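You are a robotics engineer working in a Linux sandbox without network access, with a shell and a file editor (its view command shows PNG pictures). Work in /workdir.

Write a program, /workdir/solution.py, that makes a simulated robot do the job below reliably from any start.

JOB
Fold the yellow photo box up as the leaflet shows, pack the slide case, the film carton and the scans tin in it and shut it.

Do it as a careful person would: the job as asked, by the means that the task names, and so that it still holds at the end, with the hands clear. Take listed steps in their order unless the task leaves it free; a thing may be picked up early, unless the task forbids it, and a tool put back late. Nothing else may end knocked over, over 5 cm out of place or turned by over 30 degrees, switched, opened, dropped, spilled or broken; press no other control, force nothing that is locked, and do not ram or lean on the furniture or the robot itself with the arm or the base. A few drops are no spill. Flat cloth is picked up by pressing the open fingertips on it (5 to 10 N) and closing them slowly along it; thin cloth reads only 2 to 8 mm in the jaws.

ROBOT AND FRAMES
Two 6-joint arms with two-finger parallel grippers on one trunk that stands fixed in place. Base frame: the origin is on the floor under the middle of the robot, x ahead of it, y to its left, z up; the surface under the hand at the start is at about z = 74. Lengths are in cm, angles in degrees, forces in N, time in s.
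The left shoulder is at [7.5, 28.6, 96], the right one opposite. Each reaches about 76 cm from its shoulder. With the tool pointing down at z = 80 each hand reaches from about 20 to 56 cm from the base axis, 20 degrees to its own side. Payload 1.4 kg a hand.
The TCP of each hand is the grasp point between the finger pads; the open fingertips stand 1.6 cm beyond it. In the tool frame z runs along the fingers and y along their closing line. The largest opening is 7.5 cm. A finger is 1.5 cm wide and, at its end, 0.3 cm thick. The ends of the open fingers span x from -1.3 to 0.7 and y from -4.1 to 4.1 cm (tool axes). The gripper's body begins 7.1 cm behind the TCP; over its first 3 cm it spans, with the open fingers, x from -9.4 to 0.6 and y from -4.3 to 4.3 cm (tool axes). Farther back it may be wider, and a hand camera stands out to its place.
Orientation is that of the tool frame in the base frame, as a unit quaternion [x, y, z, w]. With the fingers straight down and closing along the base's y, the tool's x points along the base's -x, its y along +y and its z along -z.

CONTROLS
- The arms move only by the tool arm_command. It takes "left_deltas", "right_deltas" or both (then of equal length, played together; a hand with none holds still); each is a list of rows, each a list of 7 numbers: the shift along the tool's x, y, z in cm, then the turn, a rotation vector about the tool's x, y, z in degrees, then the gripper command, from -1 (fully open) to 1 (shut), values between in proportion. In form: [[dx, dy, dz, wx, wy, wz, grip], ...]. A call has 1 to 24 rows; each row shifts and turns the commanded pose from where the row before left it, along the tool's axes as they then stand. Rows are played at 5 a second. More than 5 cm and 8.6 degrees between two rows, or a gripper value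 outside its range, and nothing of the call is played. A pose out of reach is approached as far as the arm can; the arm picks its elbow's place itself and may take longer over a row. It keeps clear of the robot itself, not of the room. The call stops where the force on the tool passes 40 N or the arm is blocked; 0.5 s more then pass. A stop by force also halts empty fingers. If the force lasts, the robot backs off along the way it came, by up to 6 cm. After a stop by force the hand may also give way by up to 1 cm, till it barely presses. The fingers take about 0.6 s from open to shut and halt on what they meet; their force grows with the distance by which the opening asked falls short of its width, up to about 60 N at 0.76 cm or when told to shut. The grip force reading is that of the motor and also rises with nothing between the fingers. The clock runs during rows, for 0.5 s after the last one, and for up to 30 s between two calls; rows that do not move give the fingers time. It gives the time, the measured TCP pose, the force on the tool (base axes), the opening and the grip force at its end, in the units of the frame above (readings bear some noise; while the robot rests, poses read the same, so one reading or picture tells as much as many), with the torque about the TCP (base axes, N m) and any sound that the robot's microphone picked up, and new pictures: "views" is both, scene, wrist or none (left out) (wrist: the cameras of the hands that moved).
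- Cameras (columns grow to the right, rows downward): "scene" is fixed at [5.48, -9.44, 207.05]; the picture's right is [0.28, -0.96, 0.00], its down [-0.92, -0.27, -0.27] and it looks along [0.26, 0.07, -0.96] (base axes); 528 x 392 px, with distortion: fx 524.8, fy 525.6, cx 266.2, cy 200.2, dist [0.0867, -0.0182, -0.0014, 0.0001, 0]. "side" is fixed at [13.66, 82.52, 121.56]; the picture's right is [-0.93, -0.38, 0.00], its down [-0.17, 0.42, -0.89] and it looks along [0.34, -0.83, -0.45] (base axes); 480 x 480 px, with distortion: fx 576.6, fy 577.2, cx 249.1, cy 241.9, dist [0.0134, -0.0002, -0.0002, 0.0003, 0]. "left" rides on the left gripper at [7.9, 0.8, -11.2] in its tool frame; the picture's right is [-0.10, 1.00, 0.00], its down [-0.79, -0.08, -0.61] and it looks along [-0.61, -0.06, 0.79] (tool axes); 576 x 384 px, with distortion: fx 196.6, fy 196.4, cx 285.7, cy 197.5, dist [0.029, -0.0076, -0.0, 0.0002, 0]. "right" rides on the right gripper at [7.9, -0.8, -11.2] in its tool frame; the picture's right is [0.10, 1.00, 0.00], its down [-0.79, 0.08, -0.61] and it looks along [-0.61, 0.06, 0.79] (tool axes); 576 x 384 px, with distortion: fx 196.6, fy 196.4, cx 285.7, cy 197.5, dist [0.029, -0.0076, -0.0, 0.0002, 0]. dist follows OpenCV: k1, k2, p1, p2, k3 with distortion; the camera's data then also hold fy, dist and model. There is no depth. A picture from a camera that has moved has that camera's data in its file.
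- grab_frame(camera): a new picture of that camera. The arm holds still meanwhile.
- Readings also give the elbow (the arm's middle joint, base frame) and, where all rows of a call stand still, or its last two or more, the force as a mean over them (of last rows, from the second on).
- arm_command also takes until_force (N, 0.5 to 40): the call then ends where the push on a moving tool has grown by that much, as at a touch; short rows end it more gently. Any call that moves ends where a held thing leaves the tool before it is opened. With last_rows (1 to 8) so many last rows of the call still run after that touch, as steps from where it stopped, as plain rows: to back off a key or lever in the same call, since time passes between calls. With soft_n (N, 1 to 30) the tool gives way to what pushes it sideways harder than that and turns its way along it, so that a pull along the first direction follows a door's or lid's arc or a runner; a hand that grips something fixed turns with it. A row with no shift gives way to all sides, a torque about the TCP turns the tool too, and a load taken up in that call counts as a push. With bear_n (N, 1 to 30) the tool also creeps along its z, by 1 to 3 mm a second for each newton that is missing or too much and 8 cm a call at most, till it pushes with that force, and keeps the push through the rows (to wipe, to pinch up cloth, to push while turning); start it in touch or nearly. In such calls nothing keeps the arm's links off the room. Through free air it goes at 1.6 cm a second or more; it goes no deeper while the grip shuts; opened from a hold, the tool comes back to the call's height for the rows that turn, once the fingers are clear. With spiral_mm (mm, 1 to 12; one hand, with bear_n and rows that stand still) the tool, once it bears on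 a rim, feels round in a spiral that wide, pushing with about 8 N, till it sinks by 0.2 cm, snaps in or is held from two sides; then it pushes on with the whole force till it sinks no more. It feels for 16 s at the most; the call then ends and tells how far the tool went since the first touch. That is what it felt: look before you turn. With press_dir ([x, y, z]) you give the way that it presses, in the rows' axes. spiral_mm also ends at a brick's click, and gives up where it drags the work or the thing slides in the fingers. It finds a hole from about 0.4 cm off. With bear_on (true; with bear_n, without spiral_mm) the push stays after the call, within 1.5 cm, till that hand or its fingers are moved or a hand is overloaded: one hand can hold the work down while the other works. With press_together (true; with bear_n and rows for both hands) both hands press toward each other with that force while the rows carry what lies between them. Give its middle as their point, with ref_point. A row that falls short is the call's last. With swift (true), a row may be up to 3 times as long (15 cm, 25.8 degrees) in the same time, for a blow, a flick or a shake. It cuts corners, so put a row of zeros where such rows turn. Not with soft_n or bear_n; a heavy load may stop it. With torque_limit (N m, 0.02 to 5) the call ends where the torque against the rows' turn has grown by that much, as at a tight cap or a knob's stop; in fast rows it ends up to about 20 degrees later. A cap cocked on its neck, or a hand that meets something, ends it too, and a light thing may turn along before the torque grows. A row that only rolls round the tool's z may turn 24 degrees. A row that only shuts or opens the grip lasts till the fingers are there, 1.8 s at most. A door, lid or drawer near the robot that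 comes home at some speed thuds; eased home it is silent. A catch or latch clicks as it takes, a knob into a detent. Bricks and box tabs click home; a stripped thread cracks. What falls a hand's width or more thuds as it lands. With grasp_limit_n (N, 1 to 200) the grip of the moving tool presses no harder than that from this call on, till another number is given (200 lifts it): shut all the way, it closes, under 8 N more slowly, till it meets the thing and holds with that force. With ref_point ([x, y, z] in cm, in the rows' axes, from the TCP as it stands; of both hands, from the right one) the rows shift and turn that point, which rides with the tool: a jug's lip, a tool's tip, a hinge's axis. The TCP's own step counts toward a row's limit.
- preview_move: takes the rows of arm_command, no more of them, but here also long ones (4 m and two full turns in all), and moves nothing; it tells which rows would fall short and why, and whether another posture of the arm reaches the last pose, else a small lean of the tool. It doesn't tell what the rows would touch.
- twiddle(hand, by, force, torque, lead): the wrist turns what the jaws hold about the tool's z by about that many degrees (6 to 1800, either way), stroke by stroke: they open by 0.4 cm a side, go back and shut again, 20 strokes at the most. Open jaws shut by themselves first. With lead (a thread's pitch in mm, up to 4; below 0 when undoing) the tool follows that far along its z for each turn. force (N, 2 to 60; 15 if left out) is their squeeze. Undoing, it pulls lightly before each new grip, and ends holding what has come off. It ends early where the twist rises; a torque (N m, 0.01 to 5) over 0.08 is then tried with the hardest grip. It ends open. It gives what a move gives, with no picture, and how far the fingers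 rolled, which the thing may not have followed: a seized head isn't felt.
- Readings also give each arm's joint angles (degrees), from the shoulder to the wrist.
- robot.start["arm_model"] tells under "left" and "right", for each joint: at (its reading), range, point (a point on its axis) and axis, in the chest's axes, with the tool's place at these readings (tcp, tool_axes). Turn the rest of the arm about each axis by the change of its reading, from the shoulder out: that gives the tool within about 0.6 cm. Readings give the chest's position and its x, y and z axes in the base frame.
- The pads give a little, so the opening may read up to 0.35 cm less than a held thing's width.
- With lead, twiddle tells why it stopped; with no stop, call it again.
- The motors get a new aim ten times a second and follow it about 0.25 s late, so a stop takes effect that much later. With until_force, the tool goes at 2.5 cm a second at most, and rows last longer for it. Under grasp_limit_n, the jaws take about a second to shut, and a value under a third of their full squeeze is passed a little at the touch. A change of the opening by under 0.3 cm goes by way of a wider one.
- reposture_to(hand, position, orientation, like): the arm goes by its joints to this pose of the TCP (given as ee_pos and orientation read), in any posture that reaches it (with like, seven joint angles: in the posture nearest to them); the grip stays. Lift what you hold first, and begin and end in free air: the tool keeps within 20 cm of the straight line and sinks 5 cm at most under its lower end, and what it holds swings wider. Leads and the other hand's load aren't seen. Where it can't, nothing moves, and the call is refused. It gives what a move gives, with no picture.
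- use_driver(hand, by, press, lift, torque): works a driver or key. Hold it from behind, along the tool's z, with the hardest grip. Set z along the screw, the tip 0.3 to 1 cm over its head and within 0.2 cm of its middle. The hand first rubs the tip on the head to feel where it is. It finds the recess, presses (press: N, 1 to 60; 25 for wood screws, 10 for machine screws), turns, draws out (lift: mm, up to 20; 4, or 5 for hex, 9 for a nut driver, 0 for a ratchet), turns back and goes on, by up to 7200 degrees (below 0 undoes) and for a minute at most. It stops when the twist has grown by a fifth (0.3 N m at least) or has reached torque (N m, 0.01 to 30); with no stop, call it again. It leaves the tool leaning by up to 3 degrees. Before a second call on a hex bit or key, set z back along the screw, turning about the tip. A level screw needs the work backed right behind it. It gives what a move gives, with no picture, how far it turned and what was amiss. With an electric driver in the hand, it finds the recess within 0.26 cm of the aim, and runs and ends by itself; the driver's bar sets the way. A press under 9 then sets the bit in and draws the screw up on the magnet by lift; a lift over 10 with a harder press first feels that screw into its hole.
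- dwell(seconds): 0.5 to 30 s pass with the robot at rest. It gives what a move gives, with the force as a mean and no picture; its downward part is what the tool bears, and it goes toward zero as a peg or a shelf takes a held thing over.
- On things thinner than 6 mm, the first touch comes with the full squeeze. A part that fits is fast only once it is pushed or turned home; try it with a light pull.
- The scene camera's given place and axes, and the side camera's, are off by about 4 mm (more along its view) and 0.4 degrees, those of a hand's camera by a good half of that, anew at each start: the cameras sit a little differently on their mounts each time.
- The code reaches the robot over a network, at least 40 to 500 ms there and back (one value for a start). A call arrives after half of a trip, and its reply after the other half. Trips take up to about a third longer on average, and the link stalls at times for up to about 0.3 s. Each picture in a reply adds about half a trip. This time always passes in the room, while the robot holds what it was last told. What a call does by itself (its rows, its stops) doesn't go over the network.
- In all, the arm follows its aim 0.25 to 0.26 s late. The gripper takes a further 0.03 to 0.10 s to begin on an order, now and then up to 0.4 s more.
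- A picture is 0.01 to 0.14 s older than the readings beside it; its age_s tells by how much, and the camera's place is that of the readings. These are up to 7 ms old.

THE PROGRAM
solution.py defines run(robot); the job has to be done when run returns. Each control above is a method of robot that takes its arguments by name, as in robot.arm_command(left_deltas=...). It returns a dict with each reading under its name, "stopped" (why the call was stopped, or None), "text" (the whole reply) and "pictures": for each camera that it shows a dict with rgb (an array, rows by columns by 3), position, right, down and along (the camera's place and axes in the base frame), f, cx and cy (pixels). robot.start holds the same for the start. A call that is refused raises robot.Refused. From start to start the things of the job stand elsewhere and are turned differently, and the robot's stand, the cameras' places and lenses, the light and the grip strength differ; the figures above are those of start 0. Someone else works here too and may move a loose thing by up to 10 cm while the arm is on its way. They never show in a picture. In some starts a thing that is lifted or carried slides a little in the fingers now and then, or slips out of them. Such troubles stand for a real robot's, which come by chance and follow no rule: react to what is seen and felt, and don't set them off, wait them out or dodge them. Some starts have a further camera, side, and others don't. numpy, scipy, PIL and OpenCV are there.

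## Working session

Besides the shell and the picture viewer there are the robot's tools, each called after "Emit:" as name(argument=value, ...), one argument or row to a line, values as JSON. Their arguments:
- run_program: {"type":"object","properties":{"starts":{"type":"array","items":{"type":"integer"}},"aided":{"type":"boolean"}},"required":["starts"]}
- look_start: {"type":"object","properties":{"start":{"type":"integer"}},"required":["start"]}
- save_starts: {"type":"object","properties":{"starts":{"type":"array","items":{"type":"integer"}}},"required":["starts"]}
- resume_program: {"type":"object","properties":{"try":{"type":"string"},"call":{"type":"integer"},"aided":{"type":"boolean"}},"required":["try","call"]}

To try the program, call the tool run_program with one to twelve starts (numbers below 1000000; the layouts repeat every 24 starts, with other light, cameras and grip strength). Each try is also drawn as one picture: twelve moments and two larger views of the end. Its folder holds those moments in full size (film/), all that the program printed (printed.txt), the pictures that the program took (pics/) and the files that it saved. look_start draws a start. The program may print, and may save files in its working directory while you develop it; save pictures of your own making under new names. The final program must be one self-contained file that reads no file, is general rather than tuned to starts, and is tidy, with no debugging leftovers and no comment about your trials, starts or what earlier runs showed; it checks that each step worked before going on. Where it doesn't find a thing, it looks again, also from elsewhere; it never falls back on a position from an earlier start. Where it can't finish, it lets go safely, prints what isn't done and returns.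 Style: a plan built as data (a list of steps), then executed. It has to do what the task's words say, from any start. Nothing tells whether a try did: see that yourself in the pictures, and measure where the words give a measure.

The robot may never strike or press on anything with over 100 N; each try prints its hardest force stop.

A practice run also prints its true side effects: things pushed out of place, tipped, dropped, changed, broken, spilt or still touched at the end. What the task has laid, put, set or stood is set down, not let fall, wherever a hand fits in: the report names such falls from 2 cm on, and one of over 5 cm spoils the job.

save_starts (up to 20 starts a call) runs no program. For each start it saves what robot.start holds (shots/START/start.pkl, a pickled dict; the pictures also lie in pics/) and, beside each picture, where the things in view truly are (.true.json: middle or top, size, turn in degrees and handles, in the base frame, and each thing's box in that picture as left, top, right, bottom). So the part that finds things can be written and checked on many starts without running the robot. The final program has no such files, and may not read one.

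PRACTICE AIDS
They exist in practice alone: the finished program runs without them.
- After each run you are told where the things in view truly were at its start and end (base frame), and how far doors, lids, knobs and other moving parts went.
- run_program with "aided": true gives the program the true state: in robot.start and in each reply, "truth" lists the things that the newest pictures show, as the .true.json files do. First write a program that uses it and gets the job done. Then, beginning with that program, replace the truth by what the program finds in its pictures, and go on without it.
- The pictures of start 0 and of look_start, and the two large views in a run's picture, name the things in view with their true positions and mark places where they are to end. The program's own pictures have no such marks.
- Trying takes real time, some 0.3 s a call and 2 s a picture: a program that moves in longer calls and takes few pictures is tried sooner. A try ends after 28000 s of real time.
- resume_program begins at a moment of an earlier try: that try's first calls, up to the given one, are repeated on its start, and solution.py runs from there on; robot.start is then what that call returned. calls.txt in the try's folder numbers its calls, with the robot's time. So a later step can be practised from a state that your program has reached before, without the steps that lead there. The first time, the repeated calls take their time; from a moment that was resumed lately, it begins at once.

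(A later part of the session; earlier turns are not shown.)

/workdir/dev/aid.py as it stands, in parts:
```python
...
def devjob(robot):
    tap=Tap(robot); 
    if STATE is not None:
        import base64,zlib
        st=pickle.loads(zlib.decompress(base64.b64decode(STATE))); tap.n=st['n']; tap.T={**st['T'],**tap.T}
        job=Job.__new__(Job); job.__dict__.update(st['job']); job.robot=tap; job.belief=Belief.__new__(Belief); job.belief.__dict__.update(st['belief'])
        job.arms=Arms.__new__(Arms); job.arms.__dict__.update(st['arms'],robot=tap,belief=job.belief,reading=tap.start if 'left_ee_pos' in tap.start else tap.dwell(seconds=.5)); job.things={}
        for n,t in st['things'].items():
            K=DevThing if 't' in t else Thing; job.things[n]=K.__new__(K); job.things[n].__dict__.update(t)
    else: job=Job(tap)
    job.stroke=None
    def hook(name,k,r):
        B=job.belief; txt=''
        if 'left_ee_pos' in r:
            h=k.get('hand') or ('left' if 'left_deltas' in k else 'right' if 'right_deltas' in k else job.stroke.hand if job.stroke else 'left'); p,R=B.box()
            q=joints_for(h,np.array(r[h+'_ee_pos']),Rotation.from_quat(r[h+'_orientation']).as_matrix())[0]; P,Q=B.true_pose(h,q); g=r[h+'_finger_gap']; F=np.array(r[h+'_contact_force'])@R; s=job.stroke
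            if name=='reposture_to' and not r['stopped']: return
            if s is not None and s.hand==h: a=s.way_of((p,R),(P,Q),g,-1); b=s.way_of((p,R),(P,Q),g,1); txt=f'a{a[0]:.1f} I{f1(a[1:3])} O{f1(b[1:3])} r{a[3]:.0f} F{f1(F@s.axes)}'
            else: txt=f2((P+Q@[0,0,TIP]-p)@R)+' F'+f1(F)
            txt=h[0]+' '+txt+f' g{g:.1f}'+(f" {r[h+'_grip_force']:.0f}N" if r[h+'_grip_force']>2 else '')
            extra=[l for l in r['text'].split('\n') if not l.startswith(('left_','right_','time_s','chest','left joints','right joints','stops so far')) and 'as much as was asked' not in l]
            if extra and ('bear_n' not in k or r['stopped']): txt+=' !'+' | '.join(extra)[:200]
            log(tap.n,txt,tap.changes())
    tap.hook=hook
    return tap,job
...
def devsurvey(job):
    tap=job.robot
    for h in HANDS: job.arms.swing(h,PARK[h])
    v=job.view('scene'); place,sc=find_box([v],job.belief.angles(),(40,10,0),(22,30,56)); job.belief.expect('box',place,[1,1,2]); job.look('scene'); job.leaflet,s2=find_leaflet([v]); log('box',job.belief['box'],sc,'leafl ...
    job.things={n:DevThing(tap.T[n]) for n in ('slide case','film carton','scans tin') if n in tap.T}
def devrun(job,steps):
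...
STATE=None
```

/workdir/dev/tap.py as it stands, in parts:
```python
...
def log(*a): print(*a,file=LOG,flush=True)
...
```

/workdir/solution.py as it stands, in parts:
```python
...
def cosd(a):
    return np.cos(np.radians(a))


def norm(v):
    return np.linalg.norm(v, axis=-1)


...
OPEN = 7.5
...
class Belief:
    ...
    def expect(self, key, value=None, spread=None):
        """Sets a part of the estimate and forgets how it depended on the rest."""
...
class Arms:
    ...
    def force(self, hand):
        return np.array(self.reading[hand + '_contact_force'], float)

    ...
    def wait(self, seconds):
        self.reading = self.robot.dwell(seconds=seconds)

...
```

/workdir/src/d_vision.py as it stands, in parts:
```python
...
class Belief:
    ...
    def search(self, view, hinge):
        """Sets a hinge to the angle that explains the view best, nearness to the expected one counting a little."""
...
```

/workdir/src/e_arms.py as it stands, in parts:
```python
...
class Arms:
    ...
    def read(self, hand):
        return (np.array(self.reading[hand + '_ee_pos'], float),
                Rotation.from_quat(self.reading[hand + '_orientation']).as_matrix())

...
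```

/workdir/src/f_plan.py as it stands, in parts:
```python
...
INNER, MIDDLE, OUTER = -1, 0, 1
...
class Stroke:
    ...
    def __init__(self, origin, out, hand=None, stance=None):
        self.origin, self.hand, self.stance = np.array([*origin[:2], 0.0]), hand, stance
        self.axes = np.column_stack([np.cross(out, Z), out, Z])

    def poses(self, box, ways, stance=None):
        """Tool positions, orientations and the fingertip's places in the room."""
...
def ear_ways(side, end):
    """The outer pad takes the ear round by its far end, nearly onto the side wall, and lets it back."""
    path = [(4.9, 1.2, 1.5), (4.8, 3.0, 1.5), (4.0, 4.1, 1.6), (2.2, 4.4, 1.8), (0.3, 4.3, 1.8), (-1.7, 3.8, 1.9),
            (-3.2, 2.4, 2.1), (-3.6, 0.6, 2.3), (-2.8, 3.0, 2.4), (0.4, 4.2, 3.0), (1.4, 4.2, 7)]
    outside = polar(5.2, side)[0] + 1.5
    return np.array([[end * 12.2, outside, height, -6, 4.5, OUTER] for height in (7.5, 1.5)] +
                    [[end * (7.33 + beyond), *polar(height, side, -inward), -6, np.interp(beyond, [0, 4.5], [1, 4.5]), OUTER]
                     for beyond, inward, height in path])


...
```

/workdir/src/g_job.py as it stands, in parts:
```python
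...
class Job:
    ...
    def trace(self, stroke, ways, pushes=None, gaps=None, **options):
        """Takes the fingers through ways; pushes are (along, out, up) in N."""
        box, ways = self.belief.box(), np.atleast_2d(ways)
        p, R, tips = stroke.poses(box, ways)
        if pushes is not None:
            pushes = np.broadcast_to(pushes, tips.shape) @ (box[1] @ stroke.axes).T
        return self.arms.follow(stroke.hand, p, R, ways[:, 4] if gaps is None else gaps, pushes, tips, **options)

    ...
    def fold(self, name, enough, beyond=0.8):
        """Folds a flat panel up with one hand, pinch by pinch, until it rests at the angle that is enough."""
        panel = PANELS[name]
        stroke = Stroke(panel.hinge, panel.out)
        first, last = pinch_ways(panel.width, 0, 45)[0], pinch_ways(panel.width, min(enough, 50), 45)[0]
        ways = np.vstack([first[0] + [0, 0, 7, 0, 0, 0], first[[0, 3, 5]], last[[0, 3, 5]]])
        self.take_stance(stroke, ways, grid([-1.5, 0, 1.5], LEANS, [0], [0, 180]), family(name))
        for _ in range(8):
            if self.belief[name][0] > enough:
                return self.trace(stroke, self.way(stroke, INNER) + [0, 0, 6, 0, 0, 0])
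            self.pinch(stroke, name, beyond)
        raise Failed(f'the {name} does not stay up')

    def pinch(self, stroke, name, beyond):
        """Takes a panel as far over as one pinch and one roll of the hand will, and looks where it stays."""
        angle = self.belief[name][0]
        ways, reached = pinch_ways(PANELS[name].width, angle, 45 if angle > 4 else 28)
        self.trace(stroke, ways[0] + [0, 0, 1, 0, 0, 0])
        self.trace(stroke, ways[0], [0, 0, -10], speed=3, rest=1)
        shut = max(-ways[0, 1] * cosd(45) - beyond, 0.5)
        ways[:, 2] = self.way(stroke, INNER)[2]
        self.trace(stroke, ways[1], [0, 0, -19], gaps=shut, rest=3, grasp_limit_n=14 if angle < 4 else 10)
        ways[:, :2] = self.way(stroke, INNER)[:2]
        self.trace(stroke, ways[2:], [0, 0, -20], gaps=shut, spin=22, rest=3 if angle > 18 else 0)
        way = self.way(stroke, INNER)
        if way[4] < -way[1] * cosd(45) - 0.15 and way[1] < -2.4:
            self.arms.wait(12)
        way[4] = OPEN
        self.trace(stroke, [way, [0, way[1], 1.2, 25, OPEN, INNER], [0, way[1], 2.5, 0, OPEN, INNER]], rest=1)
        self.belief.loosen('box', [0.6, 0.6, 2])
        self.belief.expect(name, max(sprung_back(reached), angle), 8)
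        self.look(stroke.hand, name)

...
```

Emit:
run_program(
  starts=[21,45,69],
  aided=true,
)

```text
start 21: the program ran to its end; ended at 222 s after 111 calls; force stops 0; side effects: none; picture: runs/034_start21/film.png
truly, at the start (base frame, cm): yellow photo box middle [35.6, 9.2, 74.1], turned 19.0 degrees; slide case middle [28.1, -32.3, 75.1], turned -27.0 degrees; yellow photo box inside top [35.5, 9.4, 74.3], turned 19.0 degrees; film carton middle [49.0, -25.3, 75.9], turned -38.0 degrees; scans tin middle [33.6, -20.2, 74.9], turned 90.0 degrees; yellow photo box left side middle [24.9, 5.6, 74.1], turned to -0.0 degrees (shut 90.0, open 0.0); yellow photo box left front ear middle [28.2, -4.1, 74.1], turned to -0.0 degrees (shut 90.0, open 0.0); yellow photo box front wall middle [38.9, -0.5, 74.1], turned to -0.0 degrees (shut 90.0, open 0.0); yellow photo box left back ear middle [21.6, 15.3, 74.1], turned to 0.0 degrees (shut 90.0, open 0.0); yellow photo box wall top middle [39.9, -3.3, 74.1], turned to -0.0 degrees (shut 90.0, open 0.0); yellow photo box inner wall middle [40.9, -6.1, 74.1], turned to -0.0 degrees (shut 90.0, open 0.0); yellow photo box back wall middle [32.2, 19.0, 74.1], turned to -0.0 degrees (shut 90.0, open 0.0); yellow photo box right side middle [46.3, 12.9, 74.1], turned to -0.0 degrees (shut 90.0, open 0.0); yellow photo box right front ear middle [49.6, 3.2, 74.1], turned to -0.0 degrees (shut 90.0, open 0.0); yellow photo box left lid wing middle [19.3, 25.3, 74.1], turned to 0.0 degrees (shut 90.0, open 0.0); yellow photo box lid middle [29.1, 28.3, 74.1], turned to 0.0 degrees (shut 90.0, open 0.0)
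truly, at the end (base frame, cm): yellow photo box middle [35.5, 5.4, 74.2], turned 16.0 degrees; slide case middle [28.1, -32.3, 75.1], turned -27.0 degrees; yellow photo box inside top [35.5, 5.5, 74.3], turned 16.0 degrees; film carton middle [49.0, -25.3, 75.9], turned -38.0 degrees; scans tin middle [33.6, -20.2, 74.9], turned 90.0 degrees; yellow photo box back wall middle [32.6, 15.3, 74.2], turned to -0.1 degrees (shut 90.0, open 0.0); yellow photo box left back ear middle [26.4, 12.2, 77.1], turned to 51.3 degrees (shut 90.0, open 0.0); yellow photo box front wall middle [38.4, -4.5, 74.2], turned to 0.8 degrees (shut 90.0, open 0.0); yellow photo box right back ear middle [41.1, 17.7, 76.8], turned to 0.6 degrees (shut 90.0, open 0.0); yellow photo box wall top middle [39.2, -7.4, 74.2], turned to 0.7 degrees (shut 90.0, open 0.0); yellow photo box right front ear middle [46.9, -2.0, 76.8], turned to 0.5 degrees (shut 90.0, open 0.0); yellow photo box left front ear middle [29.7, -7.0, 76.8], turned to -0.6 degrees (shut 90.0, open 0.0); yellow photo box right side middle [44.0, 7.9, 76.8], turned to 84.8 degrees (shut 90.0, open 0.0); yellow photo box inner wall middle [40.0, -10.0, 75.3], turned to 21.3 degrees (shut 90.0, open 0.0); yellow photo box left side middle [26.8, 2.8, 76.8], turned to 80.8 degrees (shut 90.0, open 0.0); yellow photo box lid middle [29.8, 24.7, 74.2], turned to 0.1 degrees (shut 90.0, open 0.0)
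truly, parts that move: yellow photo box left side turns from 90 (shut) to 0 (open) degrees: -0 at the start, -0 to 138.2 on the way, 80.8 at the end; yellow photo box left front ear turns from 90 (shut) to 0 (open) degrees: -0 at the start, -7.3 to 0.1 on the way, -0.6 at the end; yellow photo box front wall turns from 90 (shut) to 0 (open) degrees: -0 at the start, -0.2 to 1 on the way, 0.8 at the end; yellow photo box left back ear turns from 90 (shut) to 0 (open) degrees: 0 at the start, -7.3 to 100.7 on the way, 51.3 at the end; yellow photo box wall top turns from 90 (shut) to 0 (open) degrees: -0 at the start, -0.6 to 7.9 on the way, 0.7 at the end; yellow photo box inner wall turns from 90 (shut) to 0 (open) degrees: -0 at the start, -0 to 49.1 on the way, 21.3 at the end; yellow photo box back wall turns from 90 (shut) to 0 (open) degrees: -0 at the start, -0.5 to 0.1 on the way, -0.1 at the end; yellow photo box right side turns from 90 (shut) to 0 (open) degrees: -0 at the start, -0 to 142.9 on the way, 84.8 at the end

start 45: the program ran to its end; ended at 107 s after 55 calls; force stops 2, the hardest at 40 N; side effects: none; picture: runs/034_start45/film.png
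truly, at the start (base frame, cm): yellow photo box middle [35.6, 9.2, 74.1], turned 19.0 degrees; slide case middle [28.1, -32.3, 75.1], turned -27.0 degrees; yellow photo box inside top [35.5, 9.4, 74.3], turned 19.0 degrees; film carton middle [49.0, -25.3, 75.9], turned -38.0 degrees; scans tin middle [33.6, -20.2, 74.9], turned 90.0 degrees; yellow photo box left side middle [24.9, 5.6, 74.1], turned to -0.0 degrees (shut 90.0, open 0.0); yellow photo box left back ear middle [21.6, 15.3, 74.1], turned to 0.0 degrees (shut 90.0, open 0.0); yellow photo box left front ear middle [28.2, -4.1, 74.1], turned to -0.0 degrees (shut 90.0, open 0.0); yellow photo box back wall middle [32.2, 19.0, 74.1], turned to -0.0 degrees (shut 90.0, open 0.0); yellow photo box front wall middle [38.9, -0.5, 74.1], turned to -0.0 degrees (shut 90.0, open 0.0); yellow photo box inner wall middle [40.9, -6.1, 74.1], turned to -0.0 degrees (shut 90.0, open 0.0); yellow photo box wall top middle [39.9, -3.3, 74.1], turned to -0.0 degrees (shut 90.0, open 0.0); yellow photo box left lid wing middle [19.3, 25.3, 74.1], turned to 0.0 degrees (shut 90.0, open 0.0); yellow photo box right side middle [46.3, 12.9, 74.1], turned to -0.0 degrees (shut 90.0, open 0.0); yellow photo box lid middle [29.1, 28.3, 74.1], turned to 0.0 degrees (shut 90.0, open 0.0); yellow photo box right back ear middle [43.0, 22.6, 74.1], turned to 0.0 degrees (shut 90.0, open 0.0)
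truly, at the end (base frame, cm): yellow photo box middle [33.7, 8.8, 74.1], turned 17.0 degrees; slide case middle [28.1, -32.3, 75.1], turned -27.0 degrees; yellow photo box inside top [33.7, 8.9, 74.3], turned 17.0 degrees; film carton middle [49.0, -25.3, 75.9], turned -38.0 degrees; scans tin middle [33.6, -20.2, 74.9], turned 90.0 degrees; yellow photo box left side middle [25.0, 6.1, 76.8], turned to 80.1 degrees (shut 90.0, open 0.0); yellow photo box left front ear middle [28.0, -3.7, 76.8], turned to -0.7 degrees (shut 90.0, open 0.0); yellow photo box left back ear middle [22.0, 15.9, 76.8], turned to -0.7 degrees (shut 90.0, open 0.0); yellow photo box front wall middle [36.7, -1.1, 74.2], turned to 0.0 degrees (shut 90.0, open 0.0); yellow photo box back wall middle [30.7, 18.7, 74.2], turned to 0.0 degrees (shut 90.0, open 0.0); yellow photo box wall top middle [37.6, -4.0, 74.2], turned to -0.0 degrees (shut 90.0, open 0.0); yellow photo box inner wall middle [38.5, -6.8, 74.2], turned to -0.0 degrees (shut 90.0, open 0.0); yellow photo box right side middle [44.5, 12.1, 74.2], turned to 0.1 degrees (shut 90.0, open 0.0); yellow photo box left lid wing middle [18.0, 25.4, 74.2], turned to 0.1 degrees (shut 90.0, open 0.0); yellow photo box right front ear middle [47.5, 2.3, 74.2], turned to -0.0 degrees (shut 90.0, open 0.0); yellow photo box lid middle [27.8, 28.0, 74.2], turned to -0.0 degrees (shut 90.0, open 0.0)
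truly, parts that move: yellow photo box left side turns from 90 (shut) to 0 (open) degrees: -0 at the start, -0 to 138.6 on the way, 80.1 at the end; yellow photo box left back ear turns from 90 (shut) to 0 (open) degrees: 0 at the start, -9 to 0.1 on the way, -0.7 at the end; yellow photo box left front ear turns from 90 (shut) to 0 (open) degrees: -0 at the start, -9.1 to 0.1 on the way, -0.7 at the end; yellow photo box back wall turns from 90 (shut) to 0 (open) degrees: -0 at the start, -0 to 0.1 on the way, 0 at the end; yellow photo box front wall turns from 90 (shut) to 0 (open) degrees: -0 at the start, -0 to 0.1 on the way, 0 at the end; yellow photo box inner wall turns from 90 (shut) to 0 (open) degrees: -0 at the start, -0 to -0 on the way, -0 at the end; yellow photo box wall top turns from 90 (shut) to 0 (open) degrees: -0 at the start, -0.1 to -0 on the way, -0 at the end; yellow photo box left lid wing turns from 90 (shut) to 0 (open) degrees: 0 at the start, 0 to 0.1 on the way, 0.1 at the end

start 69: the program ran to its end; ended at 269 s after 137 calls; force stops 0; side effects: lab box is still touched; picture: runs/034_start69/film.png
truly, at the start (base frame, cm): yellow photo box middle [35.6, 9.2, 74.1], turned 19.0 degrees; slide case middle [28.1, -32.3, 75.1], turned -27.0 degrees; yellow photo box inside top [35.5, 9.4, 74.3], turned 19.0 degrees; film carton middle [49.0, -25.3, 75.9], turned -38.0 degrees; scans tin middle [33.6, -20.2, 74.9], turned 90.0 degrees; yellow photo box left side middle [24.9, 5.6, 74.1], turned to -0.0 degrees (shut 90.0, open 0.0); yellow photo box left front ear middle [28.2, -4.1, 74.1], turned to -0.0 degrees (shut 90.0, open 0.0); yellow photo box front wall middle [38.9, -0.5, 74.1], turned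 to -0.0 degrees (shut 90.0, open 0.0); yellow photo box wall top middle [39.9, -3.3, 74.1], turned to -0.0 degrees (shut 90.0, open 0.0); yellow photo box left back ear middle [21.6, 15.3, 74.1], turned to 0.0 degrees (shut 90.0, open 0.0); yellow photo box inner wall middle [40.9, -6.1, 74.1], turned to -0.0 degrees (shut 90.0, open 0.0); yellow photo box back wall middle [32.2, 19.0, 74.1], turned to -0.0 degrees (shut 90.0, open 0.0); yellow photo box right side middle [46.3, 12.9, 74.1], turned to -0.0 degrees (shut 90.0, open 0.0); yellow photo box right front ear middle [49.6, 3.2, 74.1], turned to -0.0 degrees (shut 90.0, open 0.0); yellow photo box left lid wing middle [19.3, 25.3, 74.1], turned to 0.0 degrees (shut 90.0, open 0.0); yellow photo box right back ear middle [43.0, 22.6, 74.1], turned to 0.0 degrees (shut 90.0, open 0.0)
truly, at the end (base frame, cm): yellow photo box middle [36.3, 6.9, 74.1], turned -11.0 degrees; slide case middle [28.1, -32.3, 75.1], turned -27.0 degrees; yellow photo box inside top [36.3, 7.1, 74.3], turned -11.0 degrees; film carton middle [49.0, -25.3, 75.9], turned -38.0 degrees; scans tin middle [33.6, -20.2, 74.9], turned 90.0 degrees; yellow photo box right side middle [45.7, 5.1, 76.6], turned to 68.8 degrees (shut 90.0, open 0.0); yellow photo box right back ear middle [44.5, 13.1, 77.7], turned to 82.7 degrees (shut 90.0, open 0.0); yellow photo box left front ear middle [27.3, -1.0, 77.1], turned to 40.8 degrees (shut 90.0, open 0.0); yellow photo box inner wall middle [33.2, -8.9, 75.1], turned to 19.5 degrees (shut 90.0, open 0.0); yellow photo box back wall middle [38.3, 17.1, 74.1], turned to 0.1 degrees (shut 90.0, open 0.0); yellow photo box wall top middle [33.7, -6.1, 74.2], turned to 0.5 degrees (shut 90.0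, open 0.0); yellow photo box front wall middle [34.3, -3.2, 74.2], turned to 0.5 degrees (shut 90.0, open 0.0); yellow photo box left back ear middle [31.6, 16.1, 77.3], turned to 75.6 degrees (shut 90.0, open 0.0); yellow photo box left side middle [27.3, 8.7, 76.8], turned to 78.4 degrees (shut 90.0, open 0.0); yellow photo box right front ear middle [43.9, -5.0, 76.5], turned to -3.9 degrees (shut 90.0, open 0.0); yellow photo box lid middle [40.2, 26.7, 74.2], turned to -0.1 degrees (shut 90.0, open 0.0)
truly, parts that move: yellow photo box left side turns from 90 (shut) to 0 (open) degrees: -0 at the start, -0 to 136.9 on the way, 78.4 at the end; yellow photo box left front ear turns from 90 (shut) to 0 (open) degrees: -0 at the start, -4.9 to 79.9 on the way, 40.8 at the end; yellow photo box front wall turns from 90 (shut) to 0 (open) degrees: -0 at the start, -0.2 to 1 on the way, 0.5 at the end; yellow photo box wall top turns from 90 (shut) to 0 (open) degrees: -0 at the start, -0.7 to 10.7 on the way, 0.5 at the end; yellow photo box left back ear turns from 90 (shut) to 0 (open) degrees: 0 at the start, -4.9 to 149.4 on the way, 75.6 at the end; yellow photo box inner wall turns from 90 (shut) to 0 (open) degrees: -0 at the start, -0.1 to 47 on the way, 19.5 at the end; yellow photo box back wall turns from 90 (shut) to 0 (open) degrees: -0 at the start, -0.5 to 0.3 on the way, 0.1 at the end; yellow photo box right side turns from 90 (shut) to 0 (open) degrees: -0 at the start, -0 to 142.4 on the way, 68.8 at the end
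```

```bash
cd /workdir && cat > lg.sh <<'EOF'
#!/bin/bash
# lg.sh [run glob] : log of a run (default: last)
d=$(ls -d runs/*$1*|tail -1); cat $d/log.txt | cut -c1-${W:-200}; tail -n ${P:-4} $d/printed.txt
EOF
./lg.sh 034_start21 | awk '/== carry/{f=1} f' | head -70
```

```text
== carry (38, 5, 0) t= 152.3
76 l [-9.31 0.06 7.45] F[1.0 -0.5 0.0] g4.5 
77 look left moved [0.3 -0.2 0.2] play [-0.2 -0.0 0.1 -0.1 -0.1 -0.1] 164 LS:79>82(79) RFE:1>-2(1) 
78 l [-9.21 0.10 3.12] F[-0.7 0.1 1.0] g4.5 
79 l [-9.10 -0.02 2.98] F[-0.1 -2.0 1.9] g0.3 10N LS=84 B=34.4,8.4,17
80 l [-6.01 -0.08 3.08] F[-0.8 0.4 0.4] g0.3 10N B=37.9,6.6,-1
81 l [-9.31 0.11 7.39] F[0.1 -0.2 -1.5] g4.5 LS=81
82 look left moved [0.2 0.5 -0.5] play [-0.0 -0.0 0.1 0.1 -0.2 -0.0] 153 
== fold inner wall 14 t= 166.2
84 l a-0.1 I[-0.6 7.4] O[6.5 7.0] r-3 F[4.1 -5.4 -1.1] g7.1 
85 look left moved [-0.1 0.0 0.1] play [0.0 -0.0 0.0 0.1 -0.0 -0.2] 146 
  plan 0.0/0.1s 0.2/0.1s 0.8/0.0s left [  1.5  18.    0.  180. ] None
86 l a0.2 I[-0.9 1.5] O[6.2 1.1] r-4 F[-0.2 -1.0 1.6] g7.1 
87 l a0.3 I[-0.7 0.6] O[6.3 0.2] r-3 F[3.2 -5.9 22.2] g7.0 
88 l a0.2 I[0.4 0.5] O[5.3 0.3] r-2 F[-1.2 1.4 20.2] g4.9 15N LS=80 IW=1 B=37.9,6.2,-1
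89 l a0.3 I[0.1 0.5] O[4.4 2.6] r26 F[-0.1 -0.9 20.6] g4.8 11N WT=4 IW=26
90 l a-0.0 I[0.2 2.6] O[7.7 2.6] r0 F[3.9 -5.5 0.7] g7.5 WT=-1 IW=7 B=37.9,6.3,-1
91 look left moved [-0.2 -0.1 0.6] play [0.0 0.0 0.0 0.0 0.0 -0.0] 158 IW:15>8(7) 
92 l a0.0 I[-1.4 1.3] O[6.1 0.9] r-3 F[0.6 -0.6 1.8] g7.5 
93 l a0.4 I[-1.3 0.6] O[6.1 0.3] r-3 F[3.1 -7.8 20.0] g7.4 
94 l a0.3 I[-0.4 0.5] O[5.2 0.3] r-2 F[2.4 -2.1 18.5] g5.6 11N WT=1 B=37.9,6.1,-1
95 l a0.6 I[-0.8 0.3] O[2.9 3.7] r44 F[0.4 -1.6 20.7] g5.0 9N WT=8 IW=49
96 l a-0.1 I[-0.6 2.4] O[6.8 2.5] r0 F[3.6 -4.3 0.3] g7.5 WT=1 IW=21 B=38.1,5.8,0
97 look left moved [0.2 -0.4 0.4] play [-0.0 0.0 -0.0 0.1 0.0 0.0] 179 IW:30>24(21) 
98 l a0.4 I[-1.1 8.2] O[6.4 8.1] r-0 F[0.5 -1.2 -1.5] g7.5 
== tuck left back ear t= 193.7
100 r [-13.39 -48.11 21.65] F[-0.8 -0.3 -0.9] g0.0 
102 r [-0.44 -5.12 0.84] F[-0.0 -2.3 13.5] g0.0 B=38.1,5.9,0
103 r [-0.46 -5.10 0.76] F[-0.2 -4.0 17.9] g0.0 
105 l a9.9 I[-1.3 7.9] O[2.5 7.5] r-6 F[-0.9 -0.5 1.0] g4.5 
106 look left moved [0.3 0.3 -0.6] play [-0.1 -0.0 0.0 -0.0 -0.0 -0.0] 186 LS:80>77(80) 
  plan 0.6/0.5s left [ 0.  0.  0. 30.] [-0.7 -5.4 0.7]
107 l a10.1 I[-1.1 1.8] O[2.7 1.5] r-5 F[-0.6 -0.3 1.0] g4.5 
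108 l a4.3 I[-1.2 2.3] O[-0.2 2.2] r-6 F[2.4 -2.6 -1.6] g1.2 18N LS=83 LBE=101 FW=1 B=35.5,5.3,16
109 l a7.5 I[-4.7 7.8] O[-2.9 7.6] r-6 F[0.0 -0.8 -1.4] g2.1 LS=81 RFE=0 LBE=51
110 look left moved [-2.7 -0.3 16.3] play [0.0 0.0 -0.0 0.0 0.0 0.0] 167 LS:72>77(81) LBE:85>55(51) 
111 r [0.69 -5.10 8.60] F[0.1 0.5 -1.2] g0.0 B=35.5,5.4,16
  plan inf/0.0s inf/1.7s left [ 0.  0.  0. 30.] None
Traceback (most recent call last):
  File "solution.py", line 1234, in devrun
    log('==',*st,'t=',job.arms.reading['time_s']); getattr(job,st[0])(*st[1:]); job.stroke=None
                                                   ~~~~~~~~~~~~~~~~~~^^^^^^^^^
  File "solution.py", line 1031, in tuck
    self.take_stance(stroke, ear_ways(self.belief[side][0], end), stances, [name, side], spots)
    ~~~~~~~~~~~~~~~~^^^^^^^^^^^^^^^^^^^^^^^^^^^^^^^^^^^^^^^^^^^^^^^^^^^^^^^^^^^^^^^^^^^^^^^^^^^
  File "solution.py", line 1205, in take_stance
    try: return ts(s,stroke,*a,**k)
                ~~^^^^^^^^^^^^^^^^^
  File "solution.py", line 958, in take_stance
    raise Failed('out of reach')
<run_path>.Failed: out of reach
```

```bash
cd /workdir && ./lg.sh 034_start45 | awk '/== fold right/{f=1} f' | head -50; ./lg.sh 034_start69 | awk '/== carry/{f=1} f' | grep -v -E "^[0-9]+ [lr] .*(g[0-9.]+|N) $"| head -70
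```

```text
== carry (38, 5, 0) t= 154.9
77 look left moved [0.4 -0.0 0.4] play [-0.2 -0.1 0.1 -0.1 -0.0 -0.3] 161 LS:79>82(79) RFE:-4>-6(-4) 
79 l [-9.09 -0.03 2.99] F[-0.9 -1.7 1.0] g0.2 16N LS=84 B=33.2,8.2,16
80 l [-5.40 -0.88 3.17] F[-0.6 2.5 0.7] g0.2 16N B=37.5,6.0,0,z74.3,t1
81 l [-9.27 0.05 7.47] F[0.3 -0.1 -2.0] g4.5 LS=81 B=37.5,6.0,0
82 look left moved [0.1 0.2 -0.2] play [-0.0 -0.0 0.1 0.1 -0.2 -0.0] 160 
== fold inner wall 14 t= 168.6
85 look left moved [-0.1 0.1 0.2] play [0.0 -0.0 0.0 -0.0 -0.0 -0.2] 155 
  plan 0.0/0.1s 0.2/0.0s 0.8/0.0s left [  1.5  18.    0.  180. ] None
88 l a0.1 I[0.5 0.7] O[5.1 0.5] r-2 F[1.6 -1.9 18.9] g4.6 11N WT=-1 IW=1 B=37.5,5.7,0
89 l a0.3 I[0.5 0.7] O[2.9 1.8] r25 F[-0.7 -3.0 18.5] g2.6 RS=84 B=37.5,5.5,0
90 l a-0.0 I[0.6 2.5] O[8.1 2.5] r0 F[2.5 -5.6 1.0] g7.5 WT=0 B=37.5,5.4,0
91 look left moved [0.0 -0.5 0.1] play [-0.0 0.0 -0.0 0.1 -0.1 0.0] 170 IW:15>2(1) 
94 l a0.3 I[0.1 0.6] O[5.2 0.4] r-2 F[-1.1 0.2 20.7] g5.1 8N B=37.5,5.1,0
95 l a0.3 I[-0.1 0.6] O[4.2 2.7] r26 F[-0.7 -0.8 19.8] g4.8 10N WT=4 IW=26
96 l a-0.2 I[-0.0 2.6] O[7.5 2.6] r0 F[3.1 -4.6 0.1] g7.5 WT=-1 IW=7
97 look left moved [-0.0 -0.3 0.3] play [0.0 0.0 -0.0 0.1 -0.1 -0.0] 176 IW:15>8(7) 
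100 l a0.2 I[-0.8 0.6] O[5.1 0.4] r-2 F[-0.8 1.9 20.5] g5.9 9N WT=1 B=37.5,4.8,0
101 l a0.4 I[-1.0 0.3] O[2.6 3.8] r44 F[-0.7 4.2 14.6] g5.1 7N WT=11 IW=47 B=37.5,4.9,0
102 l a-0.1 I[-1.0 2.6] O[6.5 2.6] r0 F[3.2 -5.3 0.8] g7.5 WT=0 IW=20 B=37.5,5.0,0
103 look left moved [0.0 -0.2 0.1] play [-0.0 0.0 -0.0 0.1 -0.0 0.0] 187 IW:31>21(20) 
== tuck left back ear t= 206.9
112 look left moved [0.1 0.1 -0.2] play [-0.0 -0.0 0.0 -0.0 -0.1 0.0] 228 LS:81>73(81) 
  plan 0.6/0.7s left [ 0.  0.  0. 30.] [-0.5 -5.3 0.8]
114 l a3.3 I[-1.5 2.5] O[-0.7 2.4] r-7 F[-0.6 -3.0 -1.9] g1.0 LS=72 LBE=149 FW=1 B=36.7,4.8,5
115 l a7.9 I[-4.8 7.8] O[-3.0 7.6] r-6 F[0.5 0.2 -2.1] g2.1 LBE=76
116 look left moved [-0.8 0.0 4.7] play [0.1 -0.0 0.0 0.0 -0.1 -0.1] 154 LS:72>75(72) LBE:85>78(76) 
== tuck right back ear t= 232.4
119 look left moved [-0.1 -0.1 -0.1] play [0.1 0.1 0.0 0.1 -0.1 -0.1] 148 RS:84>87(84) 
  plan 0.4/0.0s left [  0. -14.   0. 225.] [-0.3 -5.3 0.8]
121 l a-4.9 I[-1.6 2.4] O[-0.9 2.4] r-7 F[-2.0 -4.4 1.1] g0.9 RS=53 RBE=162
122 l a-10.2 I[-5.3 7.3] O[-3.8 7.5] r-6 F[0.2 -0.0 -1.2] g2.1 RS=68 RBE=83
123 look left moved [-0.1 0.1 0.4] play [0.0 -0.0 -0.1 -0.0 -0.1 -0.0] 175 RS:72>69(68) RBE:85>90(83) 
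== tuck left front ear t= 244.7
133 look right moved [-0.0 0.1 0.1] play [0.0 -0.0 0.0 -0.0 -0.0 -0.1] 166 
  plan 0.6/2.0s right [  0. -14.   0. 150.] [4.1 2.2 0.6]
135 r a-3.9 I[-3.2 3.0] O[-2.1 2.7] r-11 F[-8.1 -6.9 11.3] g1.2 18N LS=83 RS=69 LFE=80 FW=0 B=36.3,6.9,-11
136 r a-7.9 I[-3.5 8.4] O[-1.7 8.0] r-6 F[0.1 0.4 -1.3] g2.1 LS=78 LFE=41
on.py", line 1234, in devrun
    log('==',*st,'t=',job.arms.reading['time_s']); getattr(job,st[0])(*st[1:]); job.stroke=None
                                                   ~~~~~~~~~~~~~~~~~~^^^^^^^^^
  File "solution.py", line 1039, in tuck
    self.look(stroke.hand, name)
    ~~~~~~~~~^^^^^^^^^^^^^^^^^^^
  File "solution.py", line 1212, in look
    B=s.belief; pickle.dump((B.__dict__,hs,{h:(s.arms.joints(h),s.arms.gap(h)) for h in HANDS},name),open(f'prior_{s.robot.n+1}.pkl','wb')); b0=B['box'].copy(); a0=B.angles(); v=lk(s,name,*hs); T=s.ro
                                                                                                                                                                                  ~~^^^^^^^^^^^^
  File "solution.py", line 883, in look
    raise Failed('the box is not where it was')
<run_path>.Failed: the box is not where it was
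```

```bash
cd /workdir && ./lg.sh 034_start45 | tail -62
```

```text
4 look scene moved [-0.0 -0.2 -1.3] play [0.0 0.0 0.0 0.0 -0.0 0.0] 379 B=35.6,9.2,19
box [36.33  9.75 19.12] 0.8863905907734121 leaflet [57.   16.33 -4.44] 0.8092005272528955
== fold left side 80 t= 3.0
6 l a-0.0 I[-0.7 7.3] O[6.8 6.9] r-4 F[1.1 0.7 1.3] g7.5 
7 look left moved [-0.3 -0.2 0.1] play [0.0 0.0 -0.0 -0.0 0.0 -0.1] 150 
  plan 0.3/0.0s left [ -1.5   9.    0.  180. ] None
8 l a0.3 I[-0.9 1.3] O[6.6 0.8] r-4 F[-0.6 1.0 1.8] g7.5 
9 l a0.5 I[-0.5 0.3] O[6.9 -0.0] r-3 F[0.7 -3.3 20.8] g7.5 
10 l a0.4 I[0.1 0.3] O[6.0 0.1] r-2 F[1.0 0.9 5.3] g6.0 !stopped in row 7 (left hand): the force on the tool passed its limit at 40 N (the readings are from after the stop); the commanded pose is now 
11 l a0.4 I[1.0 0.3] O[2.5 1.0] r25 F[-1.0 -1.1 10.2] g1.7 B=35.2,9.0,18
12 l a0.1 I[1.0 2.3] O[8.5 2.3] r-0 F[0.3 0.1 -1.8] g7.5 B=35.1,8.9,18
13 look left moved [-0.6 -0.3 -0.6] play [0.0 0.0 -0.0 0.0 0.0 0.0] 126 LS:15>2(0) 
14 l a0.1 I[-0.8 1.1] O[6.7 0.7] r-4 F[0.0 -0.2 1.3] g7.5 
15 l a0.3 I[-0.6 0.3] O[6.9 -0.1] r-3 F[2.0 -3.6 27.3] g7.5 
16 l a0.3 I[0.1 0.3] O[5.8 0.1] r-2 F[0.3 2.7 8.2] g5.7 8N !stopped in row 7 (left hand): the force on the tool passed its limit at 40 N (the readings are from after the stop); the commanded pose is n
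17 l a0.4 I[0.7 0.3] O[5.0 2.6] r28 F[0.8 1.0 19.1] g4.9 17N LS=31
18 l a0.2 I[0.8 2.3] O[8.2 2.4] r1 F[-2.4 0.1 -0.6] g7.5 LS=9
19 look left moved [-0.4 -0.2 -0.1] play [0.0 0.0 -0.0 0.0 0.0 0.0] 125 LS:15>9(9) 
20 l a0.0 I[-1.5 1.1] O[5.9 0.7] r-2 F[1.9 -0.0 0.5] g7.5 
21 l a0.4 I[-1.1 0.2] O[6.4 -0.0] r-2 F[-1.5 -2.5 19.0] g7.5 
22 l a0.6 I[-0.8 -0.0] O[5.8 -0.1] r-1 F[0.4 4.1 28.7] g6.6 10N B=34.4,8.7,18
23 l a0.5 I[-0.6 0.2] O[3.2 4.1] r45 F[-1.5 0.4 23.6] g5.4 LS=67
24 l a0.1 I[-0.5 2.4] O[7.0 2.4] r0 F[-2.4 -0.8 -0.3] g7.5 LS=30 B=34.8,8.9,18
25 look left moved [0.1 0.0 -0.1] play [-0.0 -0.0 0.0 -0.0 0.1 0.0] 123 
26 l a0.1 I[-2.1 1.2] O[5.4 1.1] r-0 F[0.9 1.5 1.7] g7.5 
27 l a0.3 I[-1.8 0.2] O[5.7 0.3] r1 F[-0.3 1.2 20.8] g7.5 
28 l a0.3 I[-1.6 0.1] O[4.8 0.2] r1 F[0.7 2.2 26.8] g6.5 12N LS=32 B=34.7,8.9,18
29 l a0.2 I[-1.6 0.2] O[-0.4 1.5] r46 F[-3.8 -4.5 26.8] g1.7 LS=130
30 l a0.2 I[-1.4 2.2] O[6.1 2.2] r0 F[-1.9 -0.6 -1.9] g7.5 LS=66 B=34.3,8.8,18
31 look left moved [-0.5 -0.0 -0.8] play [0.0 0.0 0.0 -0.0 0.1 0.0] 139 LS:70>68(66) 
32 l a0.2 I[-3.2 0.9] O[3.4 1.0] r0 F[1.8 0.4 1.1] g6.6 
33 l a0.3 I[-3.0 0.2] O[3.6 0.2] r0 F[0.3 3.0 22.3] g6.6 
34 l a0.5 I[-2.9 0.1] O[1.0 0.2] r2 F[1.0 2.6 28.6] g3.9 LS=82
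35 l a0.3 I[-2.3 0.4] O[-1.3 1.4] r46 F[0.3 2.0 19.7] g1.4 3N LS=138 LFE=-8 LBE=-8
36 l a0.1 I[-2.2 2.2] O[5.3 2.3] r0 F[-2.3 -1.3 -1.2] g7.5 LS=73 LFE=0 LBE=0 B=34.2,8.8,18
37 look left moved [-0.1 0.2 0.0] play [0.0 -0.0 0.0 0.0 0.1 -0.0] 133 LS:70>76(73) 
38 l a0.2 I[-3.4 1.0] O[2.8 1.0] r0 F[2.1 0.8 0.6] g6.2 
39 l a0.3 I[-3.1 0.2] O[2.9 0.3] r0 F[0.2 1.4 23.3] g6.0 
40 l a0.4 I[-3.0 0.1] O[0.4 0.2] r1 F[-0.2 2.4 24.9] g3.4 14N LS=92
41 l a0.3 I[-2.4 0.4] O[-1.4 1.5] r47 F[0.5 2.3 20.8] g1.5 LS=139 LFE=-9 LBE=-9
42 l a0.1 I[-2.2 2.2] O[5.3 2.3] r1 F[-2.4 -0.7 -1.0] g7.5 LS=77 LFE=0 LBE=0 B=34.1,8.8,17
43 look left moved [-0.2 0.1 -0.1] play [0.0 -0.0 -0.0 0.1 0.0 -0.0] 133 LS:73>80(77) 
44 l a-0.0 I[-3.3 1.0] O[2.4 1.0] r0 F[1.4 1.2 0.8] g5.7 
45 l a0.3 I[-3.0 0.2] O[2.7 0.3] r0 F[1.8 3.1 22.5] g5.6 
46 l a0.6 I[-2.9 0.1] O[0.4 0.1] r1 F[0.4 1.2 28.4] g3.3 15N LS=92
47 l a0.4 I[-2.3 0.4] O[-1.3 1.5] r46 F[-1.1 0.5 21.8] g1.5 2N LS=138 LFE=-8 LBE=-8
48 l a0.2 I[-2.2 2.2] O[5.3 2.2] r1 F[-2.9 -0.2 -0.8] g7.5 LS=79 LFE=0 LBE=0 B=33.9,8.8,17
49 look left moved [-0.0 -0.5 -0.1] play [0.0 0.0 0.0 -0.1 -0.1 0.0] 124 LS:77>81(79) 
50 l a0.1 I[-3.5 1.0] O[2.8 1.0] r-0 F[2.1 1.6 0.4] g6.3 
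51 l a0.3 I[-2.9 0.2] O[2.5 0.3] r1 F[-1.0 1.2 22.7] g5.4 
52 l a0.6 I[-2.8 0.1] O[0.5 0.2] r1 F[-1.1 0.6 26.2] g3.3 11N LS=92
53 l a0.4 I[-2.2 0.5] O[-1.2 1.5] r46 F[-0.8 1.7 20.8] g1.4 4N LS=136 LFE=-2 LBE=-2
54 l a0.2 I[-2.0 2.2] O[5.5 2.3] r1 F[-2.0 -0.2 -2.1] g7.5 LS=80 LFE=-1 LBE=-1 B=33.7,8.8,17
55 look left moved [-0.1 -0.3 -0.2] play [0.0 0.0 0.0 -0.1 -0.1 0.0] 120 LS:79>82(80) 
Traceback (most recent call last):
  File "solution.py", line 1234, in devrun
    log('==',*st,'t=',job.arms.reading['time_s']); getattr(job,st[0])(*st[1:]); job.stroke=None
                                                   ~~~~~~~~~~~~~~~~~~^^^^^^^^^
  File "solution.py", line 1001, in fold
    raise Failed(f'the {name} does not stay up')
<run_path>.Failed: the left side does not stay up
```

```bash
cd /workdir && cat > dev/pin.py <<'EOF'
import sys,re,glob
for d in sys.argv[1:]:
  for f in sorted(glob.glob(f'runs/{d}*/log.txt')):
    L=open(f).read().split('\n'); print(f); op=''
    for i,l in enumerate(L):
        if l.startswith('=='): op=l; 
        if l.startswith('  plan') and 'fold' in op: print(' ',op[8:22],l[-38:])
        if 'fold' in op and ' look ' in l and i>5 and not L[i+1].startswith('  plan'):
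            rows=[r for r in L[i-6:i] if re.search(r'F\[',r) ]
            rows=[r for j,r in enumerate(rows)][-5:]
            F=[float(re.search(r'F\[\S+ \S+ (\S+)\]',r).group(1)) for r in rows]; z=[re.search(r'I\[(\S+) (\S+)\]',r).groups() for r in rows if 'I[' in r]
            print('     ',' '.join('%4.0f'%x for x in F),' z',*[a[1] for a in z],' out',*[a[0] for a in z],'STOP' if any('!' in r for r in rows) else '',*[re.findall(r'(?:LS|RS|IW|LW|RW|FLAP)=(\d+)',r) for r in rows[-2:]])
EOF
python3 dev/pin.py 034_start21 034_start69
```

```text
runs/034_start21/log.txt
  left side 80 t 0s left [ -1.5   9.    0.  180. ] None
         1   28   22   21   -1  z 1.4 0.5 0.4 0.6 2.4  out -0.7 -0.4 0.2 0.5 0.7  ['30'] ['9']
         1   22   19   18   -1  z 1.3 0.3 0.3 0.5 2.4  out -1.3 -1.1 -0.9 -0.6 -0.6  ['63'] ['29']
         0   19   21   26   -1  z 1.4 0.4 0.4 0.6 2.5  out -2.2 -1.8 -1.7 -1.8 -1.8  ['126'] ['64']
        18   22   16   18   -2  z 0.5 0.4 0.8 0.8 2.5  out -3.0 -3.0 -2.5 -2.5 -2.5  ['137'] ['81']
  right side 80   plan 0.0/0.0s left [0. 0. 0. 0.] None
         1   18   20   14    1  z 1.4 0.4 0.3 0.3 2.5  out -0.8 -0.6 -0.1 -0.0 0.1  ['10'] []
         0   13   21   18   -0  z 1.3 0.3 0.2 0.2 2.5  out -1.5 -1.2 -1.1 -1.1 -1.1  [] []
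         1   12   19   18   -0  z 1.3 0.3 0.2 0.2 2.6  out -1.4 -1.2 -1.2 -0.9 -0.9  ['50'] ['20']
         0   12   18   18   -1  z 1.3 0.3 0.3 0.2 2.7  out -1.7 -1.4 -1.4 -1.0 -1.0  ['79', '67'] ['34']
        -2   16   18   18    1  z 1.2 0.3 0.3 0.2 2.6  out -2.5 -2.1 -1.8 -1.5 -1.5  ['136'] ['70']
        14   21   18   17    1  z 0.3 0.3 0.3 0.3 2.5  out -3.0 -3.1 -2.9 -2.9 -3.0  ['143'] ['85']
  inner wall 14  0s left [  1.5  18.    0.  180. ] None
         2   22   20   21    1  z 1.5 0.6 0.5 0.5 2.6  out -0.9 -0.7 0.4 0.1 0.2  ['26'] ['7']
         2   20   18   21    0  z 1.3 0.6 0.5 0.3 2.4  out -1.4 -1.3 -0.4 -0.8 -0.6  ['49'] ['21']
runs/034_start69/log.txt
  left side 80 t 0s left [ -1.5   9.    0.  180. ] None
         1   28   21   15   -1  z 1.3 0.5 0.5 0.6 2.5  out -0.9 -0.6 0.2 0.9 1.0  ['7'] []
         2   26   19   19   -1  z 1.3 0.5 0.5 0.8 2.5  out -1.3 -0.9 -0.5 0.0 0.1  ['53'] ['22']
         1   23   20   10   -2  z 1.4 0.5 0.5 0.9 2.4  out -1.7 -1.5 -1.4 -0.5 -0.4  ['128'] ['63']
        24   21   20   20   -1  z 0.6 0.6 0.9 1.0 2.5  out -3.0 -3.0 -2.4 -2.4 -2.3  [] ['81']
  right side 80   plan 0.0/0.0s left [0. 0. 0. 0.] None
         1   20   21   12    1  z 1.3 0.5 0.5 0.5 2.6  out -0.8 -0.5 -0.2 0.1 0.1  ['9'] ['80']
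         0   16   18   15    0  z 1.3 0.5 0.5 0.4 2.5  out -1.5 -1.4 -1.2 -0.9 -0.9  ['14'] []
         1   17   19   16    1  z 1.2 0.5 0.5 0.5 2.6  out -1.5 -1.3 -1.3 -1.0 -0.9  ['49'] ['22']
        -1   18   21   21    2  z 1.2 0.5 0.5 0.3 2.5  out -1.8 -1.5 -1.5 -1.1 -1.0  ['68'] ['33']
        -2   19   20   15    1  z 1.2 0.5 0.4 0.4 2.5  out -2.4 -2.1 -1.9 -1.5 -1.5  ['137'] ['70']
        19   19   17   17    1  z 0.5 0.5 0.5 0.5 2.5  out -3.3 -3.3 -3.0 -3.0 -3.0  ['142'] ['85']
  inner wall 14  0s left [  1.5  18.    0.  180. ] None
         2   24   19   18    1  z 1.4 0.8 0.7 0.7 2.5  out -0.8 -0.6 0.5 0.5 0.6  ['84'] []
         1   22   21   20    0  z 1.4 0.9 0.6 0.6 2.6  out -1.0 -0.9 0.1 -0.1 -0.0  ['26'] ['7']
         2   20   20   15    1  z 1.5 0.7 0.6 0.3 2.6  out -1.4 -1.3 -0.8 -1.0 -1.0  ['47'] ['20']
```

```bash
cd /workdir && python3 - <<'EOF'
s=open('src/f_plan.py').read()
s=s.replace("""-6, np.interp(beyond, [0, 4.5], [1, 4.5]), OUTER]
                     for beyond, inward, height in path])""","""-6, 4.5, OUTER] for beyond, inward, height in path])""")
s=s.replace("""        self.axes = np.column_stack([np.cross(out, Z), out, Z])
""","""        self.axes = np.column_stack([np.cross(out, Z), out, Z])
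        self.press = np.array([18.0, 21.0])
""")
open('src/f_plan.py','w').write(s)
s=open('src/g_job.py').read()
a=s.index("        self.trace(stroke, ways[0], [0, 0, -10]"); b=s.index("        way[4] = OPEN")
s=s[:a]+'''        self.trace(stroke, ways[0], [0, 0, -7], speed=3, rest=1)
        shut = max(-ways[0, 1] * cosd(45) - beyond, 0.5)
        ways[:, 2] = self.way(stroke, INNER)[2]
        stopped = self.trace(stroke, ways[1], [0, 0, -stroke.press[0]], gaps=shut, rest=3, grasp_limit_n=14 if angle < 4 else 10)
        stroke.press += -6 if stopped else 0.6 * np.clip(21 - self.arms.force(stroke.hand)[2], -8, 5)
        if not stopped:
            ways[:, :2] = self.way(stroke, INNER)[:2]
            pushes = np.linspace([0, 0, -stroke.press[0]], [0, -4 * (angle > 45), -stroke.press[1]], 5)[1:]
            stopped = self.trace(stroke, ways[2:], pushes, gaps=shut, spin=22, rest=3 if angle > 18 else 0)
            stroke.press[1] += -6 if stopped else 0.6 * np.clip(21 - self.arms.force(stroke.hand)[2], -8, 5)
        if angle > 55 and not stopped:
            self.arms.wait(12)
        way = self.way(stroke, INNER)
'''+s[b:]
s=s.replace("for _ in range(8):\n            if self.belief[name][0] > enough","for _ in range(12):\n            if self.belief[name][0] > enough")
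open('src/g_job.py','w').write(s)
s=open('dev/aid.py').read()
s=s.replace("st=pickle.loads(zlib.decompress(base64.b64decode(STATE)));","st=min((pickle.loads(zlib.decompress(base64.b64decode(v))) for v in STATE),key=lambda st:norm(st['arms']['aim']['left'][0]-tap.start.get('left_ee_pos',tap.start['pictures'].get('left',{}).get('position',0)))+norm(st['arms']['aim']['right'][0]-tap.start.get('right_ee_pos',0)));")
open('dev/aid.py','w').write(s)
EOF
cat > mk.sh <<'EOF'
#!/bin/bash
# mk.sh experiment.py [RUN CALL]...  (RUN CALL: embed the state saved at that call, for resume_program)
cat src/[a-h]_*.py dev/tap.py dev/aid.py > solution.py
x=$1; shift
if [ -n "$1" ]; then python3 - "$@" >> solution.py <<'EOP'
import glob,base64,zlib,sys
a=sys.argv[1:]
print('STATE=%r'%[base64.b64encode(zlib.compress(open(glob.glob(f'runs/{r}*/state_{c}_*.pkl')[0],'rb').read())) for r,c in zip(a[::2],a[1::2])])
EOP
fi
cat $x >> solution.py
EOF
cat > dev/x3.py <<'EOF'
def run(robot):
    tap,job=devjob(robot)
    if STATE is None: devsurvey(job); job.belief.expect('box',(38,5,0)); [job.belief.expect(n,80) for n in ('left side','right side')]
    devrun(job,[('tuck','left back ear'),('tuck','right back ear'),('tuck','left front ear'),('tuck','right front ear'),('roll_front',),
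      ('fold','left wing',86,1.5),('fold','right wing',86,1.5),('fold','flap',86,1.5),('raise_back',),('shut',)])
EOF
./mk.sh dev/x3.py && python3 dry.py 21 30; ls runs/034_start{21,69}/state*; ./mk.sh dev/x3.py 034_start21 98 034_start69 104
```

```text
== tuck left back ear t= 0.0
  plan 0.7/1.2s left [ 0. 14.  0. 15.] [0.1 -4.9 0.1]
== tuck right back ear t= 12.899999999999999
  plan 2.2/0.0s left [  0. -14.   0. 225.] [0.1 -4.9 0.1]
== tuck left front ear t= 21.7
  plan 1.0/1.6s right [  0. -14.   0. 150.] [0.2 4.9 0.1]
== tuck right front ear t= 39.199999999999996
  plan 1.0/0.0s right [  0.  14.   0. -45.] [0.2 4.9 0.1]
== roll_front t= 51.29999999999999
  plan 3.8/0.1s 2.3/0.6s right [ -1.5   9.    0.  180. ] [-4.3 1.9 0.2]
== fold left wing 86 1.5 t= 76.39999999999999
  plan 2.6/0.0s left [-1.5 18.   0.   0. ] None
== fold right wing 86 1.5 t= 124.0
  plan 0.0/0.0s left [  0.   0.   0. 180.] None
== fold flap 86 1.5 t= 169.2
  plan 0.8/0.0s left [  0. -18.   0.   0.] None
== raise_back t= 211.4000000000001
  plan 0.2/0.3s left [0. 0. 0. 0.] [0.1 -2.9 0.1]
  plan 0.0/0.0s left [0. 0. 0. 0.] [0.1 -2.9 0.1]
== shut t= 236.1000000000001
  plan 4.3/0.2s left [ 0.  0. -8.  0.] [0.2 -8.5 0.1]
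dry ok
runs/034_start21/state_33_fold_left_side_80.pkl
runs/034_start21/state_74_fold_right_side_80.pkl
runs/034_start21/state_82_carry_(38,_5,_0).pkl
runs/034_start21/state_98_fold_inner_wall_14.pkl
runs/034_start69/state_104_fold_inner_wall_14.pkl
runs/034_start69/state_116_tuck_left_back_ear.pkl
runs/034_start69/state_123_tuck_right_back_ear.pkl
runs/034_start69/state_33_fold_left_side_80.pkl
runs/034_start69/state_74_fold_right_side_80.pkl
runs/034_start69/state_82_carry_(38,_5,_0).pkl
```

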